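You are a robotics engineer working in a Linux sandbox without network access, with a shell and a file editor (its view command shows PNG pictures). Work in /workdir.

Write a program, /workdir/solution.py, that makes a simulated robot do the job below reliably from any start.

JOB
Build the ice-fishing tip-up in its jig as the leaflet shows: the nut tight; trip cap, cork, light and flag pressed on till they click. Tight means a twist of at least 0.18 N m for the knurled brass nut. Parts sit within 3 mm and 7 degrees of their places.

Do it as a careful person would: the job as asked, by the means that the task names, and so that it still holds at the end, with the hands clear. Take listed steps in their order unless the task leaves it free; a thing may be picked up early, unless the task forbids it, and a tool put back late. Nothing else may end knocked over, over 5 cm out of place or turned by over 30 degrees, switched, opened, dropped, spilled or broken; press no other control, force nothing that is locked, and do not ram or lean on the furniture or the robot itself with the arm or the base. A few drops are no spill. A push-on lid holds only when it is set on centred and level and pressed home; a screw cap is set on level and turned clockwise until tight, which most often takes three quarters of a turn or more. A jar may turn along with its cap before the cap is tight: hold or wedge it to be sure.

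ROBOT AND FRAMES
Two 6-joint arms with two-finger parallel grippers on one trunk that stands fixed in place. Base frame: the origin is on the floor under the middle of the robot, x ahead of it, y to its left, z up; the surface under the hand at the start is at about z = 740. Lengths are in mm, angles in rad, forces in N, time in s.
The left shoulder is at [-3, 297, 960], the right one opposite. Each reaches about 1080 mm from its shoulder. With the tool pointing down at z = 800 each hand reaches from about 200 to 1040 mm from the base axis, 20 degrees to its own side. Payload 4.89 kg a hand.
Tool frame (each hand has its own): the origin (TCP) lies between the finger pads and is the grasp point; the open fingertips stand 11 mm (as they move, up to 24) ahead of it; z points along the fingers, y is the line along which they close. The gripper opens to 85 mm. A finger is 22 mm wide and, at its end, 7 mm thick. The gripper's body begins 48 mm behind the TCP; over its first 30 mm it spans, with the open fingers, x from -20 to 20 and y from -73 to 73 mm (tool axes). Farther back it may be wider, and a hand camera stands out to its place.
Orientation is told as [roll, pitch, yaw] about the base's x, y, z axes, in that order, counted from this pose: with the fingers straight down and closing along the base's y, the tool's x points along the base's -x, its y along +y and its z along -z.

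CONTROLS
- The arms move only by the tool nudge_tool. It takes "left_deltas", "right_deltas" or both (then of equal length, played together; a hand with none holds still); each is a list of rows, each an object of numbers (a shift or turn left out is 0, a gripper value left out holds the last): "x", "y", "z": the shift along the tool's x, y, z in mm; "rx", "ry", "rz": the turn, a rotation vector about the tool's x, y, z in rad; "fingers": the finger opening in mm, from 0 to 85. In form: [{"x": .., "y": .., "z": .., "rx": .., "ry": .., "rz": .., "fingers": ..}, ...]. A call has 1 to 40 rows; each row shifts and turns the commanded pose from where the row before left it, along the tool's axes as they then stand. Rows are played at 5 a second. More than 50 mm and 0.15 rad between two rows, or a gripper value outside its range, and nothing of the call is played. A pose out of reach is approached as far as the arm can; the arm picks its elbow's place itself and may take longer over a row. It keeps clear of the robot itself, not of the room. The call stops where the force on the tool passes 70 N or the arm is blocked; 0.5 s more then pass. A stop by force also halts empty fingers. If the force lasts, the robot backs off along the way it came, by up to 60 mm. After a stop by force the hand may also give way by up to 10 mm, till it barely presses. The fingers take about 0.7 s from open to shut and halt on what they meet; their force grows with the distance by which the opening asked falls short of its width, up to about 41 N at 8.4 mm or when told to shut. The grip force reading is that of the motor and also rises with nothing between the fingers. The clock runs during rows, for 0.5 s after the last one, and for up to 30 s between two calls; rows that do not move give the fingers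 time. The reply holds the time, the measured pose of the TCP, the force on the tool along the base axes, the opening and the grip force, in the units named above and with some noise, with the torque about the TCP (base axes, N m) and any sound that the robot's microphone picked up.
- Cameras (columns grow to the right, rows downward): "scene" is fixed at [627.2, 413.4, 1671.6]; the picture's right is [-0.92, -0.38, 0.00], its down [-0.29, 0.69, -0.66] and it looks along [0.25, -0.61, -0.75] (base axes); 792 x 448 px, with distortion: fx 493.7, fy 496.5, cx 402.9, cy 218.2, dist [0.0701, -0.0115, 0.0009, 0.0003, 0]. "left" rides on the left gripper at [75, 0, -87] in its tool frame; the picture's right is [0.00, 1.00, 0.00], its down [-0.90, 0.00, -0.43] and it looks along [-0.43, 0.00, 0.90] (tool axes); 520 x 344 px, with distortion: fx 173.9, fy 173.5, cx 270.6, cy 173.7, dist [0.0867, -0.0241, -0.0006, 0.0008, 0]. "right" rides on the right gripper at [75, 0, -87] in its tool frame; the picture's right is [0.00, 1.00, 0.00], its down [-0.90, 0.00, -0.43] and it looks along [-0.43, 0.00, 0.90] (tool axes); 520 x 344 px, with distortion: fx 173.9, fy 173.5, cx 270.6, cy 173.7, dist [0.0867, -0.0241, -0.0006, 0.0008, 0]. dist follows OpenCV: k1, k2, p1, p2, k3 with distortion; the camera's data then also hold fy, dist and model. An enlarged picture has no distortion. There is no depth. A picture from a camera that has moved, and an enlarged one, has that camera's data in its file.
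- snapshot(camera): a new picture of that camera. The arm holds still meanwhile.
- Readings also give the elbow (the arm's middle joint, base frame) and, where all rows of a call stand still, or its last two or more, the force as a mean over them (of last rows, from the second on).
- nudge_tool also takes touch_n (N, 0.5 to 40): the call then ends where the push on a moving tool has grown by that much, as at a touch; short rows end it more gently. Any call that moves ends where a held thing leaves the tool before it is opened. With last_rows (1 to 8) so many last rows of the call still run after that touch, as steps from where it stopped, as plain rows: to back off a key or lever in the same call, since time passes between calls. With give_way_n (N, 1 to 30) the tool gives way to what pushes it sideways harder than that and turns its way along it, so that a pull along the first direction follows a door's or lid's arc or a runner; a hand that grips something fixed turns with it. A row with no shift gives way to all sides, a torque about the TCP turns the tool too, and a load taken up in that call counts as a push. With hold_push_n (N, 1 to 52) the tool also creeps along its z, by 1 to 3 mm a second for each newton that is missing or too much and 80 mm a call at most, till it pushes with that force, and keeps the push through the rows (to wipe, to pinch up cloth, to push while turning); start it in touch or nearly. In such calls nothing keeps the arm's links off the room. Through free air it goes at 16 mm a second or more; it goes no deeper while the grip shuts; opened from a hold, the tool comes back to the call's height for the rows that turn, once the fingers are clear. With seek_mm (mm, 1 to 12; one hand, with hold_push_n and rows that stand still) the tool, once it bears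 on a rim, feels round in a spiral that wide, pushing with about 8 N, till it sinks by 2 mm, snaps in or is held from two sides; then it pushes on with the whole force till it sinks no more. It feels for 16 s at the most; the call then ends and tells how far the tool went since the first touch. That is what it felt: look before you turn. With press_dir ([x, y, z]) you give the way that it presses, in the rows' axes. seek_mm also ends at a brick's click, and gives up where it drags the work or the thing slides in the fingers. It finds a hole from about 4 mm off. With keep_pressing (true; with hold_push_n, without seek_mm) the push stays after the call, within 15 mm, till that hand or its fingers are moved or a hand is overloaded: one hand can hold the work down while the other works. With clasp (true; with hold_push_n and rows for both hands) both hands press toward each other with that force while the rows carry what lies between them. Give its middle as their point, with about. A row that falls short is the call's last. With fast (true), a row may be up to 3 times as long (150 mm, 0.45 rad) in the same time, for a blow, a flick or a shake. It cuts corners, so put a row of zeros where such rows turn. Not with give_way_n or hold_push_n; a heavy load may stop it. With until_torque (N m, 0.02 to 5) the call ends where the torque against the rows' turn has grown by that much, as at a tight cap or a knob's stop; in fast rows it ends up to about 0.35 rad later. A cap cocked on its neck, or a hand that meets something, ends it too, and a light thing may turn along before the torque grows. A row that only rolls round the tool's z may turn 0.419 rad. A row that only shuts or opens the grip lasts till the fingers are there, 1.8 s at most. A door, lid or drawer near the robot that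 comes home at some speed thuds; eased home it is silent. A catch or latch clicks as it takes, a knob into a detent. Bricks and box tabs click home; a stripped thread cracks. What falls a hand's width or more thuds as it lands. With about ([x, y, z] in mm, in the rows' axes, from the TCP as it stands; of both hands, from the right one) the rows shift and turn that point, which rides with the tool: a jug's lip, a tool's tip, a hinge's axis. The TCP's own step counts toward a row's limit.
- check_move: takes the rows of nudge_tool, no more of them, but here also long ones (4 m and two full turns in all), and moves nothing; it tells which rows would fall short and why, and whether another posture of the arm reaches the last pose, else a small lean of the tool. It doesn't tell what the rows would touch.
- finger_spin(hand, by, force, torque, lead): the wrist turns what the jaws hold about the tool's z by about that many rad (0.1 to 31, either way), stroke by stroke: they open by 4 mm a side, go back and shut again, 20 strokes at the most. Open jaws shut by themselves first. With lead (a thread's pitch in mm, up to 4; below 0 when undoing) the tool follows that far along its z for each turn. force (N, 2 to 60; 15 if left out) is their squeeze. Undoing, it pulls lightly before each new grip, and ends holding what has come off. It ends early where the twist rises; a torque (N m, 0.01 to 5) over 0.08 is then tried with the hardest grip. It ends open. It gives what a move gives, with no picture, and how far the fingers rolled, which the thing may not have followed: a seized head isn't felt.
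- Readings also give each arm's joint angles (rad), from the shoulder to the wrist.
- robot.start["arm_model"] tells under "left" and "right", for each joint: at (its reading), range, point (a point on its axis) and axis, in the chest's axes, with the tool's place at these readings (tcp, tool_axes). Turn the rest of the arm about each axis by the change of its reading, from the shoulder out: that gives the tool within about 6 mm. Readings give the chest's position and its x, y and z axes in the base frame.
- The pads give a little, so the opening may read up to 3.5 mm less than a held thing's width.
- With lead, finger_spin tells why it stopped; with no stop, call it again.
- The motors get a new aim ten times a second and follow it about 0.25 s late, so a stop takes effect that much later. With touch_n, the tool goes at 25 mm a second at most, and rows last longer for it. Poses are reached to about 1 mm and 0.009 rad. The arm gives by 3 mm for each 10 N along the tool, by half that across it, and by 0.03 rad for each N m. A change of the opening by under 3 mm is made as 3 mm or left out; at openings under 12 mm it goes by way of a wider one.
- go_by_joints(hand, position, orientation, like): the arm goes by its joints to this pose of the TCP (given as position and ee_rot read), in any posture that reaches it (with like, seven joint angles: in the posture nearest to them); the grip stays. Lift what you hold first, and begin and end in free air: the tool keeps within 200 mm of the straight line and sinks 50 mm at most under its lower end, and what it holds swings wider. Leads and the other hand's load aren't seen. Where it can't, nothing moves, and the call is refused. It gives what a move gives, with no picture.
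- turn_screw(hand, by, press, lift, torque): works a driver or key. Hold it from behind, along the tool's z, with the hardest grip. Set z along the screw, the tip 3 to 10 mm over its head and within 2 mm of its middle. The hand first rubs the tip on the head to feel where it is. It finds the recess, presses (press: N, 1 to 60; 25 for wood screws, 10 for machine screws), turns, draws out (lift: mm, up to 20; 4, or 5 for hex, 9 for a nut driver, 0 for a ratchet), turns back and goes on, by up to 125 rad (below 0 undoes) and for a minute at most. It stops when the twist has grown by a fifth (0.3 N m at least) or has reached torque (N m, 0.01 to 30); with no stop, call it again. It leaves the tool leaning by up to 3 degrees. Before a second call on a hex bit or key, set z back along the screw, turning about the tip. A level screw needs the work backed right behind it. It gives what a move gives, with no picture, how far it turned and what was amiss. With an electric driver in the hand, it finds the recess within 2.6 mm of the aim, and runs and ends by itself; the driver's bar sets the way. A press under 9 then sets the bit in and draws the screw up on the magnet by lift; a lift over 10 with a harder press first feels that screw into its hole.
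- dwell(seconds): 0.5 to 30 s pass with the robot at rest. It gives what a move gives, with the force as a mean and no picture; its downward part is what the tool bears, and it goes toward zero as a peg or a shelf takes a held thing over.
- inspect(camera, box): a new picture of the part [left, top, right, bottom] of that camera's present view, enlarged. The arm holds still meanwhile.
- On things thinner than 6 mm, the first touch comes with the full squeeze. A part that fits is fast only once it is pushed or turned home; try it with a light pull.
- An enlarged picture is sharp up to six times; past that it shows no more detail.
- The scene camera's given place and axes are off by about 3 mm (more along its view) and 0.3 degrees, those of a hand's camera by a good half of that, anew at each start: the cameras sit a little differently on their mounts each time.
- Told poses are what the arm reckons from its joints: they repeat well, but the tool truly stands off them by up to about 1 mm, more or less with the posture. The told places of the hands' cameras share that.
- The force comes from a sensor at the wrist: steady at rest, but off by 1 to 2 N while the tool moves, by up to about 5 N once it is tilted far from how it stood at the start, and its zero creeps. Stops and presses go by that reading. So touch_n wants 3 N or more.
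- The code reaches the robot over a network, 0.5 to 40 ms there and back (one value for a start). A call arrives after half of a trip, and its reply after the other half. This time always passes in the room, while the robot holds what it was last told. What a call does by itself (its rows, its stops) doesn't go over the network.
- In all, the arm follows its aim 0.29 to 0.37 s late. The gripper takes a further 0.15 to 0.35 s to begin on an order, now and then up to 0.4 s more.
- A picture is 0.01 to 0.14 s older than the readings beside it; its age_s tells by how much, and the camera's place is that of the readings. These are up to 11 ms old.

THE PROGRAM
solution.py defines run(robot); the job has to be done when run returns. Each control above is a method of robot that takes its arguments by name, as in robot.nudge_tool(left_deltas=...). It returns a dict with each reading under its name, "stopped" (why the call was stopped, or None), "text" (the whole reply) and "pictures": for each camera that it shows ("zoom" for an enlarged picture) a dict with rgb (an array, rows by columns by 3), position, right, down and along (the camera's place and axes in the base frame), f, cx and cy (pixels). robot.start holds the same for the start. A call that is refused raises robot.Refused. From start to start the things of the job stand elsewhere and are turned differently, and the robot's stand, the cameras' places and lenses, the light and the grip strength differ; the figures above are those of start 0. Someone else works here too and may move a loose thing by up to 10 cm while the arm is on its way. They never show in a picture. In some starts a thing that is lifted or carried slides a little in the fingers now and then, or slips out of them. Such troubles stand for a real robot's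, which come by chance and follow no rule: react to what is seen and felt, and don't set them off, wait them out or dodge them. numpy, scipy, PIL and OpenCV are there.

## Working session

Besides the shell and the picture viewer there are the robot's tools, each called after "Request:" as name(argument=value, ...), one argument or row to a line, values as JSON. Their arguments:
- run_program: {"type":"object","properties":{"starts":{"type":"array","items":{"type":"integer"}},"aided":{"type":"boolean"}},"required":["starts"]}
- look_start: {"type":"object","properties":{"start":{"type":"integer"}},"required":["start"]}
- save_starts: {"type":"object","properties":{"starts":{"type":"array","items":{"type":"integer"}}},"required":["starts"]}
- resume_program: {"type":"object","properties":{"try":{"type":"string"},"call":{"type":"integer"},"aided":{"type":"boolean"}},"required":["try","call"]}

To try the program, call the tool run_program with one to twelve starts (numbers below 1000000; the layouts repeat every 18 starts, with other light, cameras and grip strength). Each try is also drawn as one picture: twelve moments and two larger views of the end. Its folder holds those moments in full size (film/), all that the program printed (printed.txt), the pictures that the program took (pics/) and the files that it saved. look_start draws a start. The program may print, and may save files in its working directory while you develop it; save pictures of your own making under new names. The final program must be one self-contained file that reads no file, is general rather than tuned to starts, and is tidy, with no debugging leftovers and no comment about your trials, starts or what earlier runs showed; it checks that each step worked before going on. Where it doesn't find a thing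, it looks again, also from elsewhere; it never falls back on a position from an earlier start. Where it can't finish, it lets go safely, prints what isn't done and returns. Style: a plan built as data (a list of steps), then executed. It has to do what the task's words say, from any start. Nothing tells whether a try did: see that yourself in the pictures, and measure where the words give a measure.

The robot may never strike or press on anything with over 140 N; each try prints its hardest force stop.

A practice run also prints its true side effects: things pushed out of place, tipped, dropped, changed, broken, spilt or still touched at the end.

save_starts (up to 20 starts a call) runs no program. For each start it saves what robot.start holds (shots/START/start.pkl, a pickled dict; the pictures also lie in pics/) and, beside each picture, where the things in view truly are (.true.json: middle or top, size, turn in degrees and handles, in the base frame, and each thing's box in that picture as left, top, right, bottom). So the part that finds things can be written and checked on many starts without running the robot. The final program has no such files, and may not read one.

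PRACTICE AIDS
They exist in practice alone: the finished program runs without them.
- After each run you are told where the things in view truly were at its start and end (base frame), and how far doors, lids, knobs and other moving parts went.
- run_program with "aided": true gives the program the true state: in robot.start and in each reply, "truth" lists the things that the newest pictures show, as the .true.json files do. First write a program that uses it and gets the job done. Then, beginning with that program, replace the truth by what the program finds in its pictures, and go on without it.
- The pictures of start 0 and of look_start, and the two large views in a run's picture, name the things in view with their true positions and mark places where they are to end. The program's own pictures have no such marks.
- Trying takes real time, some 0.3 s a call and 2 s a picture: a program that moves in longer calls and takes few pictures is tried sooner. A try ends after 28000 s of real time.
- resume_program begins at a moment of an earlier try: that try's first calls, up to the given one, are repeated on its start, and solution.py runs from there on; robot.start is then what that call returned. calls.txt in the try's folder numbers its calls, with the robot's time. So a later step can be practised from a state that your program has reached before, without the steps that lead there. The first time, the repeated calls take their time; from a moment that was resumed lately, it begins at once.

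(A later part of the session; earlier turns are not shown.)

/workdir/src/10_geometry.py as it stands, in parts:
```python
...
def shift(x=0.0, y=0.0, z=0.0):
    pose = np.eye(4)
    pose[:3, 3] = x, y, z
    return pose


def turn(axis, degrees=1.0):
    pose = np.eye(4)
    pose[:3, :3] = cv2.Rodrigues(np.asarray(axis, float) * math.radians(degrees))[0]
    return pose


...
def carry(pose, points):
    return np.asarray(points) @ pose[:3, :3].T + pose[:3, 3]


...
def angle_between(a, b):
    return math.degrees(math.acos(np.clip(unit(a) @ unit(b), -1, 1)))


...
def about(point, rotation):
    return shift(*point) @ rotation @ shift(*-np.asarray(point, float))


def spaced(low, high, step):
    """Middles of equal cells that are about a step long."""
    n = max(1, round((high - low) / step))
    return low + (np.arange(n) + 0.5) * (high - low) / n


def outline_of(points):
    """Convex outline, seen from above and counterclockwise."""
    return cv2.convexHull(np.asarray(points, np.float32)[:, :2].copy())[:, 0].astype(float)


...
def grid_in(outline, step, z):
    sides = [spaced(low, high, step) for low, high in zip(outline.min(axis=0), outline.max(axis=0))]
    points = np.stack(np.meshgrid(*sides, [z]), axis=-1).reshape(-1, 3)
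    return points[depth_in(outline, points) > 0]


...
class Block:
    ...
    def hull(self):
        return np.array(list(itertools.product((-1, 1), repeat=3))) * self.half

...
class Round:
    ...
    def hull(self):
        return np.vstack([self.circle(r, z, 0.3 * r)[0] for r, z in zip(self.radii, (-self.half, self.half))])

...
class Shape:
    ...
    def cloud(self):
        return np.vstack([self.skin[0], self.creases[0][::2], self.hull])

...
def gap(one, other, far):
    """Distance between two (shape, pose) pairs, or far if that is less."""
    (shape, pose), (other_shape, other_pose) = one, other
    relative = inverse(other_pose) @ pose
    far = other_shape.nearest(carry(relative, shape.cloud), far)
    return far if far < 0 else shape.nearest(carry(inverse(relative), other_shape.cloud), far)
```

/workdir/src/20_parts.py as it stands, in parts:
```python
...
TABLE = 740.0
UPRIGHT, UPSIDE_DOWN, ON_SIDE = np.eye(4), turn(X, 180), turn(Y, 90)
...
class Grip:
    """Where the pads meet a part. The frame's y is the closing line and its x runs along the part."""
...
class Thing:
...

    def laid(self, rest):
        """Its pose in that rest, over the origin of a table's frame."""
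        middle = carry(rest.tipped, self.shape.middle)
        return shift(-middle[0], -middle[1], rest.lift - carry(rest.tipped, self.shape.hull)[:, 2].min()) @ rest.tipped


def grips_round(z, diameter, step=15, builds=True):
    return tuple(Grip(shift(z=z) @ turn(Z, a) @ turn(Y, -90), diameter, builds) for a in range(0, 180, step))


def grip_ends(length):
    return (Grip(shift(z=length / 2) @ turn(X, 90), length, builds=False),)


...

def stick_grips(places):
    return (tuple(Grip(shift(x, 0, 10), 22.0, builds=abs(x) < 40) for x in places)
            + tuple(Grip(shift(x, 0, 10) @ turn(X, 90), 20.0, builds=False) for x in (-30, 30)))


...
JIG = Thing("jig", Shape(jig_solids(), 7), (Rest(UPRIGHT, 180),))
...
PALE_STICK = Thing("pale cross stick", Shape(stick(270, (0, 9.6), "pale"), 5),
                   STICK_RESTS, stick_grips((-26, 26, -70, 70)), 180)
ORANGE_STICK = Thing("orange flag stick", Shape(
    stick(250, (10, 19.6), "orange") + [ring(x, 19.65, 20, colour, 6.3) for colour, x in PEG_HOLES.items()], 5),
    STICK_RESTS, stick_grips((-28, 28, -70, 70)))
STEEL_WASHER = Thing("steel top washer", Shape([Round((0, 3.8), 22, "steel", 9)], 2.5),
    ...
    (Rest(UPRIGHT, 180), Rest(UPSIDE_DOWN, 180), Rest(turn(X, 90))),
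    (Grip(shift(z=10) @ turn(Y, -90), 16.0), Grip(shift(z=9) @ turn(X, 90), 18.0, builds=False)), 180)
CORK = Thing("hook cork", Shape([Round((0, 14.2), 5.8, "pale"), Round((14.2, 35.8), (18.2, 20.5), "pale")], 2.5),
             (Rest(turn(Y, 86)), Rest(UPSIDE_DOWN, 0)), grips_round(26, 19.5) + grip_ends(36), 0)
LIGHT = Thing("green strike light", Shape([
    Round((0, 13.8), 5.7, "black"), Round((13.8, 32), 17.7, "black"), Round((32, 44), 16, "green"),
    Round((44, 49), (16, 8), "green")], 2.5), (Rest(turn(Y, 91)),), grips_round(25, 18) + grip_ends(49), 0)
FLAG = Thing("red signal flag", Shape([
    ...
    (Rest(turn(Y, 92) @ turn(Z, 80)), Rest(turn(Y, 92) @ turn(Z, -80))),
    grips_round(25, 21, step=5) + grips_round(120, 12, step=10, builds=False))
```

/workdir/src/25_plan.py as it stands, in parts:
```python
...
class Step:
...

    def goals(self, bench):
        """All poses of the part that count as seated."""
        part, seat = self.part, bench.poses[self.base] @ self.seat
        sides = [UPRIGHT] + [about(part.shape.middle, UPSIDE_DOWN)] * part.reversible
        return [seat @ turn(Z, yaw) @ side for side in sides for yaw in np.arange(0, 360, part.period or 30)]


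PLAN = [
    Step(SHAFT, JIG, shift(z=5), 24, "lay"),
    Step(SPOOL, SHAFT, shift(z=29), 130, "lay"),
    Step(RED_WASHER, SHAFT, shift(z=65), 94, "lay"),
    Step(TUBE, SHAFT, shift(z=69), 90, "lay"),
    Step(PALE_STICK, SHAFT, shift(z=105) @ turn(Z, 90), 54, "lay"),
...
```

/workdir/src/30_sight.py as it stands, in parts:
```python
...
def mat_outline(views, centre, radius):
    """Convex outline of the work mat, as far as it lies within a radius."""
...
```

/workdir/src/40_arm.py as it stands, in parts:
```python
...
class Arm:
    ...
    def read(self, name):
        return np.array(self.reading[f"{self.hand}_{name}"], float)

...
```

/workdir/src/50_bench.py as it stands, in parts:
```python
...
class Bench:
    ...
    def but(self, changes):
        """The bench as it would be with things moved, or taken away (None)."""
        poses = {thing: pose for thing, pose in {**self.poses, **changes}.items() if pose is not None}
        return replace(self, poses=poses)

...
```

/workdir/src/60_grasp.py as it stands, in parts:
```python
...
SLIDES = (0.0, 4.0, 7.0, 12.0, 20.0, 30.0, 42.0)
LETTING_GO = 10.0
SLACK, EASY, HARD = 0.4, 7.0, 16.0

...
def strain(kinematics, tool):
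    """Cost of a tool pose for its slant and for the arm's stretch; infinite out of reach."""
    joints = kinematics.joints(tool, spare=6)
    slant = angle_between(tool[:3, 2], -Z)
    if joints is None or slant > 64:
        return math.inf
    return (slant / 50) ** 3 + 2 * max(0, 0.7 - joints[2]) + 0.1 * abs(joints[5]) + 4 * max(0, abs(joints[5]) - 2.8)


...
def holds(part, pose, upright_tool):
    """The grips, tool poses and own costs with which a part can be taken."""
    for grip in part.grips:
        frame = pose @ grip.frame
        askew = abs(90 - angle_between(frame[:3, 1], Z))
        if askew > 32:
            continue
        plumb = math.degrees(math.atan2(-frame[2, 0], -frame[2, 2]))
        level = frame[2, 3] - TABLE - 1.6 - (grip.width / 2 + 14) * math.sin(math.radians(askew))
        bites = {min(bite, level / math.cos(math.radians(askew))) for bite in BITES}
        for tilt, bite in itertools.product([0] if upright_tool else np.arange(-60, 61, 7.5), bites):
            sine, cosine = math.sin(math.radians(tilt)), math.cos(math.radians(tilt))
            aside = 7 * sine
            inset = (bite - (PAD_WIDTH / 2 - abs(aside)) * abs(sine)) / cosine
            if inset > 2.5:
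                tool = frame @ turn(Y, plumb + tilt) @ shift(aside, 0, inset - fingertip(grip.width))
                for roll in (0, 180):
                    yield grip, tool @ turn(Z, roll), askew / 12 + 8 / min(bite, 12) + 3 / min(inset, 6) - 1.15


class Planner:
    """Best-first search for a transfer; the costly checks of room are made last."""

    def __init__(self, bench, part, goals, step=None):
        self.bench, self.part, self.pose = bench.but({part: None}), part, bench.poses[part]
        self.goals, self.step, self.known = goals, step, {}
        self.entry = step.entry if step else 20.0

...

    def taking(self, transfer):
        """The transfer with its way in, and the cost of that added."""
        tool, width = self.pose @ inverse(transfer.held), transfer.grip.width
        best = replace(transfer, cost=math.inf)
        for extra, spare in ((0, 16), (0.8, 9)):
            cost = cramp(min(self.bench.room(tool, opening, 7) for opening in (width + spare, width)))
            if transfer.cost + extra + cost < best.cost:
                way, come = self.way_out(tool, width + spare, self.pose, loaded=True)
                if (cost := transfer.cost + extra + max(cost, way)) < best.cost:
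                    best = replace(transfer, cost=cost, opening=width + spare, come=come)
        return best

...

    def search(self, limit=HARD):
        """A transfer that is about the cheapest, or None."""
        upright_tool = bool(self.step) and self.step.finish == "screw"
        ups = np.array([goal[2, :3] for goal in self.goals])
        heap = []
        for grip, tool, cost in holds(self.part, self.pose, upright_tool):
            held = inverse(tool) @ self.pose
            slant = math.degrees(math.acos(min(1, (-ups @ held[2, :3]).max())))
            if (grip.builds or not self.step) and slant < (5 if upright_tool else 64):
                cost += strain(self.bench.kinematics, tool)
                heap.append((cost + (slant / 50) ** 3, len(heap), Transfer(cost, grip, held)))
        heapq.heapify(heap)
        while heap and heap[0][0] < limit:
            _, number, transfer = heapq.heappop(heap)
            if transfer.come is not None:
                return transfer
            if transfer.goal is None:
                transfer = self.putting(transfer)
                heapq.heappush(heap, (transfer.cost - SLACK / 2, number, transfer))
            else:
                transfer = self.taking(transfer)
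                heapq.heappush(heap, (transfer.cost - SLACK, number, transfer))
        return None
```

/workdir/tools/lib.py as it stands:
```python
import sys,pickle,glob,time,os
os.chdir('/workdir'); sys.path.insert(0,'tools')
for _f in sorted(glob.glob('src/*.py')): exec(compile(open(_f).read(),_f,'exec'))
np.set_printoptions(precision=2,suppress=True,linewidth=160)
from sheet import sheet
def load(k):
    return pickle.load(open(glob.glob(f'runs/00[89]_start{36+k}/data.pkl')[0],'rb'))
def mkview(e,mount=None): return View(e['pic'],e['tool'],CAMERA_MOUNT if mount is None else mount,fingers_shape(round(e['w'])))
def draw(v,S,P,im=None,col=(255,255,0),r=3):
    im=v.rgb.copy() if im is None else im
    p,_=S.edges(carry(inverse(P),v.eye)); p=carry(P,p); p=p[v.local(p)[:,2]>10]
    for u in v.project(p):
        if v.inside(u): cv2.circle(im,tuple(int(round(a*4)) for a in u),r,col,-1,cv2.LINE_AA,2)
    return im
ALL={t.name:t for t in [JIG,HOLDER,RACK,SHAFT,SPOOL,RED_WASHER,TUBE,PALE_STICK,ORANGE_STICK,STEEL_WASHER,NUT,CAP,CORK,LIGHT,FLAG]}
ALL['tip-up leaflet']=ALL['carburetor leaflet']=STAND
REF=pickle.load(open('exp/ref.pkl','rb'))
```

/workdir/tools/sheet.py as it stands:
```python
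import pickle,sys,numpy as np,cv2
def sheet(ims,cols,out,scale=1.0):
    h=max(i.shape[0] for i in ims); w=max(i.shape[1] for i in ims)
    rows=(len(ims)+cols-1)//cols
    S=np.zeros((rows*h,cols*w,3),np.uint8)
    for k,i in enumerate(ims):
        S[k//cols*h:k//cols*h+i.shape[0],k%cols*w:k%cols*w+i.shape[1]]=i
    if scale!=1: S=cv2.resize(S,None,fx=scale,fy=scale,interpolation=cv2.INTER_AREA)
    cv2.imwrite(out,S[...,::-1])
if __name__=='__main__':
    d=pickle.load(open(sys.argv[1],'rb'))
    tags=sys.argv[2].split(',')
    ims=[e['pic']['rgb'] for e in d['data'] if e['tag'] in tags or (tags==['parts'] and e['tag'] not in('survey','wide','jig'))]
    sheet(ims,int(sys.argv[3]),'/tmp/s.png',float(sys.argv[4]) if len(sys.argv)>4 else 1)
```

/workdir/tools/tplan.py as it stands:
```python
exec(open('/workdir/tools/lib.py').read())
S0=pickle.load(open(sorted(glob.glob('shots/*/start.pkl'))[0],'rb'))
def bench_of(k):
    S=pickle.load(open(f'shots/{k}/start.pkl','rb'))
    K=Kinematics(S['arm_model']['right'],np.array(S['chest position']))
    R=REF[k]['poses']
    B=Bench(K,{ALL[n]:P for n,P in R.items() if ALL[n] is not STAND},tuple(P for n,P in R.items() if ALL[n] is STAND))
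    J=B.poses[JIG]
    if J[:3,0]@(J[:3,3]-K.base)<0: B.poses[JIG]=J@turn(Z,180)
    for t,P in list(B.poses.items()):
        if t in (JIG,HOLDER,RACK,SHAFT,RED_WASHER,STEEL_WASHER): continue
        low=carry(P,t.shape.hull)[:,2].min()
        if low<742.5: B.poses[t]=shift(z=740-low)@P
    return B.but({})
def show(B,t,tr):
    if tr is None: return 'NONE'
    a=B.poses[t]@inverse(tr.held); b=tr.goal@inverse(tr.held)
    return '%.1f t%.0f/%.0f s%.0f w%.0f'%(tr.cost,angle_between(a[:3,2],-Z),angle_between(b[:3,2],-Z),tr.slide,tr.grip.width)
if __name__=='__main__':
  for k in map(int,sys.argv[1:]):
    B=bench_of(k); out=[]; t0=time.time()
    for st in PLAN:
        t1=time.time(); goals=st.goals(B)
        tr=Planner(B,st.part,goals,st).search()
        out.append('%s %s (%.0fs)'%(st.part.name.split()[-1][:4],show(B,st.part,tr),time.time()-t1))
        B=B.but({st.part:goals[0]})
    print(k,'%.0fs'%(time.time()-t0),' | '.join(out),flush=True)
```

```bash
cd /workdir; python - <<'E'
s=open('src/20_parts.py').read()
s=s.replace("grips_round(26, 19.5) + grip_ends(36)","grips_round(30, 20) + grip_ends(36)")
s=s.replace("grips_round(25, 18) + grip_ends(49)","grips_round(30, 18) + grip_ends(49)")
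s=s.replace("grips_round(25, 21, step=5)","grips_round(30, 21, step=5)")
open('src/20_parts.py','w').write(s)
s=open('src/60_grasp.py').read()
s=s.replace("slant > 64","slant > STEEPEST").replace("(5 if upright_tool else 64)","(5 if upright_tool else STEEPEST)")
s=s.replace("LETTING_GO = 10.0","LETTING_GO = 10.0\nSTEEPEST = 72.0")
open('src/60_grasp.py','w').write(s)
E
export OMP_NUM_THREADS=1; (python tools/tplan.py 0 1 2 3 4 5 6 7 8 > /tmp/a.txt & python tools/tplan.py 9 10 11 12 13 14 15 16 17 > /tmp/b.txt; wait); cat /tmp/a.txt /tmp/b.txt | sed -E 's/ \([0-9]+s\)//g; s/ w[0-9]+//g; s/ s0//g'
```

```text
0 12s shaf 0.1 t0/0 | spoo 1.4 t30/30 s4 | wash 2.9 t30/30 s12 | tube 0.8 t30/30 | stic 0.6 t0/0 | stic 0.6 t0/0 | wash 3.2 t23/22 s12 | nut NONE | cap 1.4 t23/22 | cork 4.3 t45/42 | ligh 5.1 t53/37 | flag 5.5 t53/44
1 12s shaf 0.1 t0/0 | spoo 2.0 t38/37 | wash 2.8 t30/30 s12 | tube 0.8 t30/30 | stic 0.5 t0/0 | stic 0.7 t8/8 | wash 3.2 t23/22 s12 | nut 1.3 t0/0 | cap NONE | cork 3.2 t45/38 | ligh NONE | flag 3.6 t45/40
2 15s shaf 0.1 t0/0 | spoo 1.1 t30/30 s4 | wash 2.7 t30/30 s12 | tube 0.8 t30/30 | stic NONE | stic 0.6 t0/0 | wash 3.2 t23/22 s12 | nut 1.4 t0/0 | cap NONE | cork NONE | ligh 4.7 t53/37 | flag 5.0 t45/48
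3 14s shaf 0.1 t0/0 | spoo 1.1 t30/30 s4 | wash 2.8 t30/30 s12 | tube 0.8 t30/30 | stic 0.5 t0/0 | stic 0.5 t0/0 | wash 3.0 t23/22 s12 | nut 1.3 t0/0 | cap 6.3 t53/53 | cork 3.5 t53/34 | ligh NONE | flag 6.2 t38/55
4 18s shaf 0.1 t0/0 | spoo 1.1 t30/30 s4 | wash 2.8 t30/30 s12 | tube 0.8 t30/30 | stic 0.5 t0/0 | stic 0.6 t1/0 | wash 3.0 t15/15 s12 | nut NONE | cap NONE | cork 3.6 t53/34 | ligh NONE | flag 4.8 t45/47
5 13s shaf 0.1 t0/0 | spoo 1.1 t30/30 s4 | wash 2.8 t30/30 s12 | tube 0.8 t30/30 | stic 0.6 t0/0 | stic 2.9 t38/37 s12 | wash 3.4 t23/22 s12 | nut NONE | cap 1.2 t8/7 | cork 3.7 t53/34 | ligh NONE | flag 4.6 t53/39
6 13s shaf 0.1 t0/0 | spoo 1.3 t30/30 s4 | wash 2.9 t30/30 s12 | tube 0.8 t30/30 | stic 1.1 t23/23 | stic 0.7 t8/8 | wash 3.4 t23/23 s12 | nut NONE | cap 1.6 t23/23 | cork NONE | ligh NONE | flag 5.4 t45/49
7 27s shaf 0.1 t15/15 | spoo 1.2 t30/30 s4 | wash 2.4 t30/30 s12 | tube 0.8 t30/30 | stic 0.5 t0/0 | stic 0.6 t0/0 | wash 3.2 t8/7 s12 | nut NONE | cap NONE | cork 4.0 t45/41 | ligh NONE | flag NONE
8 13s shaf 0.1 t0/0 | spoo 1.2 t30/30 s4 | wash 2.7 t30/30 s12 | tube 0.8 t30/30 | stic 0.5 t0/0 | stic 1.0 t8/7 | wash 3.3 t23/22 s12 | nut 1.3 t0/0 | cap NONE | cork 3.3 t53/33 | ligh 3.8 t60/29 | flag NONE
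9 11s shaf 0.1 t0/0 | spoo 1.1 t30/30 s4 | wash 2.7 t30/30 s12 | tube 0.8 t30/30 | stic 0.5 t8/7 | stic 0.6 t8/7 | wash 3.4 t23/23 s12 | nut 1.4 t0/0 | cap 1.1 t8/8 | cork NONE | ligh 6.1 t53/39 | flag 5.3 t53/40
10 13s shaf 0.1 t0/0 | spoo 1.1 t30/30 s4 | wash 2.9 t30/30 s12 | tube 0.8 t30/30 | stic 0.6 t0/0 | stic 1.6 t0/0 | wash 3.4 t23/22 s12 | nut 1.3 t0/0 | cap 1.3 t15/15 | cork NONE | ligh NONE | flag NONE
11 14s shaf 0.1 t8/8 | spoo 1.1 t30/30 s4 | wash 2.7 t30/30 s12 | tube 0.8 t30/30 | stic 0.6 t0/0 | stic NONE | wash 2.6 t8/7 s12 | nut 1.3 t0/0 | cap 1.1 t8/7 | cork 3.3 t45/40 | ligh 3.9 t60/31 | flag NONE
12 17s shaf 0.1 t0/0 | spoo 1.2 t30/30 s4 | wash 2.7 t30/30 s12 | tube 0.8 t30/30 | stic 0.5 t0/0 | stic 0.6 t8/7 | wash 3.3 t23/22 s12 | nut 1.4 t0/0 | cap 2.0 t0/0 | cork NONE | ligh NONE | flag 7.3 t31/64
13 16s shaf 0.1 t0/0 | spoo 1.1 t30/30 s4 | wash 3.1 t30/30 s12 | tube 0.8 t23/23 | stic 0.5 t0/0 | stic 0.8 t8/8 | wash 3.4 t23/22 s12 | nut 1.4 t0/0 | cap 1.1 t8/7 | cork 4.9 t30/53 | ligh NONE | flag 5.8 t53/42
14 16s shaf 0.1 t8/7 | spoo 1.1 t30/30 s4 | wash 2.8 t30/30 s12 | tube 0.8 t30/30 | stic 0.5 t0/0 | stic NONE | wash 2.7 t8/7 s12 | nut NONE | cap 1.1 t0/0 | cork NONE | ligh NONE | flag 5.1 t53/40
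15 19s shaf 0.1 t0/0 | spoo 2.8 t38/37 | wash 2.8 t30/30 s12 | tube 0.8 t30/30 | stic 0.6 t0/0 | stic 0.7 t8/8 | wash 3.2 t23/22 s12 | nut NONE | cap 1.1 t8/7 | cork 3.6 t38/42 | ligh NONE | flag 9.2 t23/70
16 13s shaf 0.0 t0/0 | spoo 1.2 t30/30 s4 | wash 2.8 t30/30 s12 | tube 0.8 t30/30 | stic 0.6 t0/0 | stic 0.5 t0/0 | wash 3.1 t23/22 s12 | nut 1.2 t0/0 | cap 1.2 t0/0 | cork NONE | ligh NONE | flag NONE
17 12s shaf 0.0 t0/0 | spoo 1.3 t30/30 s4 | wash 2.6 t30/30 s12 | tube 0.8 t30/30 | stic 0.5 t0/0 | stic 0.5 t0/0 | wash 2.9 t15/15 s12 | nut NONE | cap 1.2 t0/0 | cork NONE | ligh NONE | flag 4.4 t60/32
```

```bash
cd /workdir; python - <<'E'
s=open('src/20_parts.py').read()
s=s.replace("""    (Grip(shift(z=10) @ turn(Y, -90), 16.0), Grip(shift(z=9) @ turn(X, 90), 18.0, builds=False)), 180)""",
"""    tuple(Grip(shift(z=10) @ turn(Z, a) @ turn(Y, -90), 16.0) for a in (0, -15, 15)) + grip_ends(18)
    + (Grip(shift(z=14.4) @ turn(Z, 90) @ turn(Y, -90), 68.0, builds=False),), 180)""")
s=s.replace("""    return (tuple(Grip(shift(x, 0, 10), 22.0, builds=abs(x) < 40) for x in places)
            + tuple(Grip(shift(x, 0, 10) @ turn(X, 90), 20.0, builds=False) for x in (-30, 30)))""",
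"""    return tuple(Grip(shift(side * x, 0, 10) @ turn(X, roll), 21.0 + math.cos(math.radians(2 * roll)), builds=x < 40 and roll == 0)
                 for side in (-1, 1) for x in (27, 60, 90) for roll in (0, 90, -18, 18))""")
s=s.replace("def stick_grips(places):","def stick_grips():").replace("stick_grips((-26, 26, -70, 70))","stick_grips()").replace("stick_grips((-28, 28, -70, 70))","stick_grips()")
s=s.replace('''    def laid(self, rest):''','''    def likes(self, pose, step=30):
        """The poses in which it would look just as in this one."""
        sides = [UPRIGHT] + [about(self.shape.middle, UPSIDE_DOWN)] * self.reversible
        return [pose @ turn(Z, yaw) @ side for side in sides for yaw in np.arange(0, 360, self.period or step)]

    def laid(self, rest):''')
open('src/20_parts.py','w').write(s)
s=open('src/25_plan.py').read()
a=s.index("    def goals"); b=s.index("PLAN = [")
s=s[:a]+'''    def goal(self, bench):
        return bench.poses[self.base] @ self.seat


'''+s[b:]
open('src/25_plan.py','w').write(s)

s=open('src/60_grasp.py').read()
s=s.replace('''    def __init__(self, bench, part, goals, step=None):
        self.bench, self.part, self.pose = bench.but({part: None}), part, bench.poses[part]
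        self.goals, self.step, self.known = goals, step, {}
''','''    def __init__(self, bench, part, goal, step=None):
        self.bench, self.part = bench.but({part: None}), part
        self.goals, self.step, self.known = part.likes(goal, 30 if step else 15), step, {}
''')
s=s.replace("def taking(self, transfer):","def taking(self, transfer, pose):").replace("self.pose","pose")
s=s.replace("def search(self, limit=HARD):\n        \"\"\"A transfer that is about the cheapest, or None.\"\"\"","def search(self, pose, limit=HARD):\n        \"\"\"About the cheapest transfer from a pose, or None.\"\"\"")
s=s.replace("transfer = self.taking(transfer)","transfer = self.taking(transfer, pose)")
s=s.replace("yield grip, tool @ turn(Z, roll), askew / 12 + 8 / min(bite, 12) + 3 / min(inset, 6) - 1.15",
 "yield grip, tool @ turn(Z, roll), askew / 12 + lever / 60 + 8 / min(bite, 12) + 3 / min(inset, 6) - 1.15")
s=s.replace("        plumb = math","        lever = max(0, np.linalg.norm((frame[:3, 3] - carry(pose, part.shape.middle))[:2]) - 30)\n        plumb = math")
s+='''

def free_spots(benches, part, rest):
    """Poses for putting a part down within easy reach, with much room on all of the benches; best first."""
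    bench, cell = benches[0], 4.0
    corner = bench.mat.min(axis=0) - 100

    def cells(points):
        return np.moveaxis(np.clip((points[..., :2] - corner) / cell, 0, 499).astype(int), -1, 0)

    free = np.zeros((500, 500), np.uint8)
    cv2.fillConvexPoly(free, cells(bench.mat)[::-1].T.astype(np.int32), 1)
    for shape, pose in (cover for b in benches for cover in b.but({part: None}).covers):
        for solid in shape.solids:
            cv2.fillConvexPoly(free, cells(outline_of(carry(pose @ solid.pose, solid.hull())))[::-1].T.astype(np.int32), 0)
    room = cv2.distanceTransform(free, cv2.DIST_L2, 5) * cell
    spots = grid_in(bench.mat, 15, TABLE)
    far = np.linalg.norm((spots - bench.kinematics.base)[:, :2], axis=1)
    remote = 0.2 * np.maximum(0, np.abs(far - 680) - 70) + 0.02 * np.linalg.norm(spots - bench.poses[part][:3, 3], axis=1)
    ranked = []
    for yaw in spaced(0, rest.period, 30):
        pose = turn(Z, yaw) @ part.laid(rest)
        least = room[tuple(cells(spots[:, None] + carry(pose, part.shape.cloud[::9])))].min(axis=1)
        merit = np.where(least > 14, np.minimum(least, 55) - remote, -np.inf)
        for _ in range(2 if rest.period else 6):
            if merit[best := merit.argmax()] > -np.inf:
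                ranked.append((merit[best], shift(*spots[best]) @ pose))
                merit[np.linalg.norm(spots - spots[best], axis=1) < 90] = -np.inf
    return [pose for _, pose in sorted(ranked, key=lambda entry: -entry[0])]


def foreseen(bench, step):
    """The bench with the steps before this one done."""
    for earlier in PLAN[:PLAN.index(step)]:
        bench = bench.but({earlier.part: earlier.goal(bench)})
    return bench


def building(bench, step):
    return Planner(bench, step.part, step.goal(bench), step)


def staging(bench, step, later):
    """A transfer that puts a part down where it is easy to build in on the later bench, or failing that, turns it."""
    part, pose = step.part, bench.poses[step.part]
    onward, options = building(later, step), []
    for rest in part.rests:
        for spot in free_spots([bench, later], part, rest):
            follow = onward.search(spot, EASY)
            turns = angle_between(spot[2, :3], pose[2, :3]) > 60
            if follow or turns:
                options.append((follow.cost if follow else HARD, spot))
        for cost, spot in sorted(options, key=lambda option: round(option[0]))[:8]:
            if (cost < HARD or rest is part.rests[-1]) and (transfer := Planner(bench, part, spot).search(pose)):
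                return transfer
        options = [option for option in options if option[0] == HARD]
    return None
'''
open('src/60_grasp.py','w').write(s)

s=open('tools/tplan.py').read()
s=s[:s.index("if __name__")]
s=s.replace("    return B.but({})","    B=replace(B,mat=MATS[k])\n    return B.but({})")
s=s.replace("def bench_of","MATS=pickle.load(open('exp/mats.pkl','rb'))\ndef bench_of")
s+='''if __name__=='__main__':
  for k in map(int,sys.argv[1:]):
    B=bench_of(k); out=[]; t0=time.time()
    for st in PLAN[1:]:
        F=foreseen(B,st)
        if gap((st.part.shape,B.poses[st.part]),(JIG.shape,B.poses[JIG]),25)<25:
            tr=staging(B,st,F); out.append('EARLY %s %s'%(st.part.name.split()[-1][:4],show(B,st.part,tr)))
            if tr: B=B.but({st.part:tr.goal})
    for st in PLAN:
        t1=time.time(); n=st.part.name.split()[-1][:4]
        tr=building(B,st).search(B.poses[st.part],EASY)
        if tr is None:
            tr=staging(B,st,B); out.append('%s %s (%.0fs)'%(n,show(B,st.part,tr),time.time()-t1))
            if tr: B=B.but({st.part:tr.goal})
        B=B.but({st.part:st.goal(B)})
    print(k,'%.0fs'%(time.time()-t0),' | '.join(out),flush=True)
'''
open('tools/tplan.py','w').write(s)
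exec(open('tools/lib.py').read())
M={}
for k in range(18):
    D=load(k); M[k]=mat_outline([mkview(e) for e in D['data'] if e['tag'] in('survey','wide')],np.array([60,-420]),1300)
pickle.dump(M,open('exp/mats.pkl','wb'))
print(M[0].min(0),M[0].max(0),M[7].min(0),M[7].max(0))
E
cat > tools/tp.sh <<'E'
export OMP_NUM_THREADS=1 OPENBLAS_NUM_THREADS=1; (python tools/tplan.py 0 1 2 3 4 5 6 7 8 > /tmp/a.txt & python tools/tplan.py 9 10 11 12 13 14 15 16 17 > /tmp/b.txt; wait); cat /tmp/a.txt /tmp/b.txt | sed -E 's/ s0//g'
E
bash tools/tp.sh
```

```text
[ 608. -752.] [1320.  280.] [ 248. -712.] [1352.  272.]
0 16s nut 0.6 t8/8 w28 (0s) | ligh 0.7 t0/1 w18 (1s)
1 21s EARLY spoo 1.5 t38/37 w58 | EARLY ligh 2.1 t8/8 w49 | cap 0.1 t0/0 w68 (2s)
2 21s EARLY cork 2.0 t15/15 w20 | stic NONE (3s)
3 19s ligh NONE (4s)
4 23s nut 0.6 t15/15 w28 (0s) | cap 0.0 t0/0 w68 (3s) | ligh 1.7 t30/1 w49 (1s)
5 14s nut 0.6 t15/15 w28 (0s) | ligh 0.7 t1/1 w49 (0s)
6 15s EARLY stic 0.8 t23/23 w22 | EARLY cork 1.6 t15/11 w20 | nut 0.9 t23/23 w28 (0s) | ligh 0.7 t0/1 w18 (0s)
7 31s EARLY spoo 0.1 t0/0 w58 | EARLY stic 0.5 t0/0 w22 | nut 0.7 t15/15 w28 (0s) | cap 1.0 t15/15 w68 (2s) | ligh NONE (1s) | flag 1.0 t2/5 w21 (2s)
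8 15s EARLY cap 0.5 t15/15 w16 | flag 1.0 t15/15 w21 (1s)
9 16s cork 1.5 t30/29 w20 (1s)
10 21s EARLY cork 4.3 t15/2 w20 | ligh 0.7 t0/1 w18 (0s) | flag 1.0 t15/15 w21 (2s)
11 21s EARLY flag 3.4 t10/5 w21 | stic 2.2 t30/30 w22 (1s)
12 38s EARLY ligh NONE | cork 2.1 t3/4 w36 (2s) | ligh NONE (8s) | flag 3.1 t9/15 w21 (2s)
13 20s EARLY flag 1.3 t30/28 w21 | ligh 3.3 t8/7 w18 (1s)
14 26s EARLY cork 4.7 t15/2 w20 | EARLY flag 1.0 t1/10 w21 | stic NONE (3s) | nut 0.6 t15/15 w28 (0s) | ligh NONE (3s)
15 21s EARLY spoo 0.5 t15/15 w58 | nut 1.2 t23/23 w28 (0s) | ligh NONE (3s) | flag 3.0 t3/0 w12 (2s)
16 18s EARLY stic 0.6 t0/0 w22 | EARLY flag 2.1 t15/18 w21 | cork 1.9 t0/1 w20 (2s) | ligh 0.7 t0/1 w18 (0s)
17 14s nut 0.6 t15/15 w28 (0s) | cork 3.4 t45/45 w36 (2s) | ligh 0.5 t8/5 w18 (0s)
```

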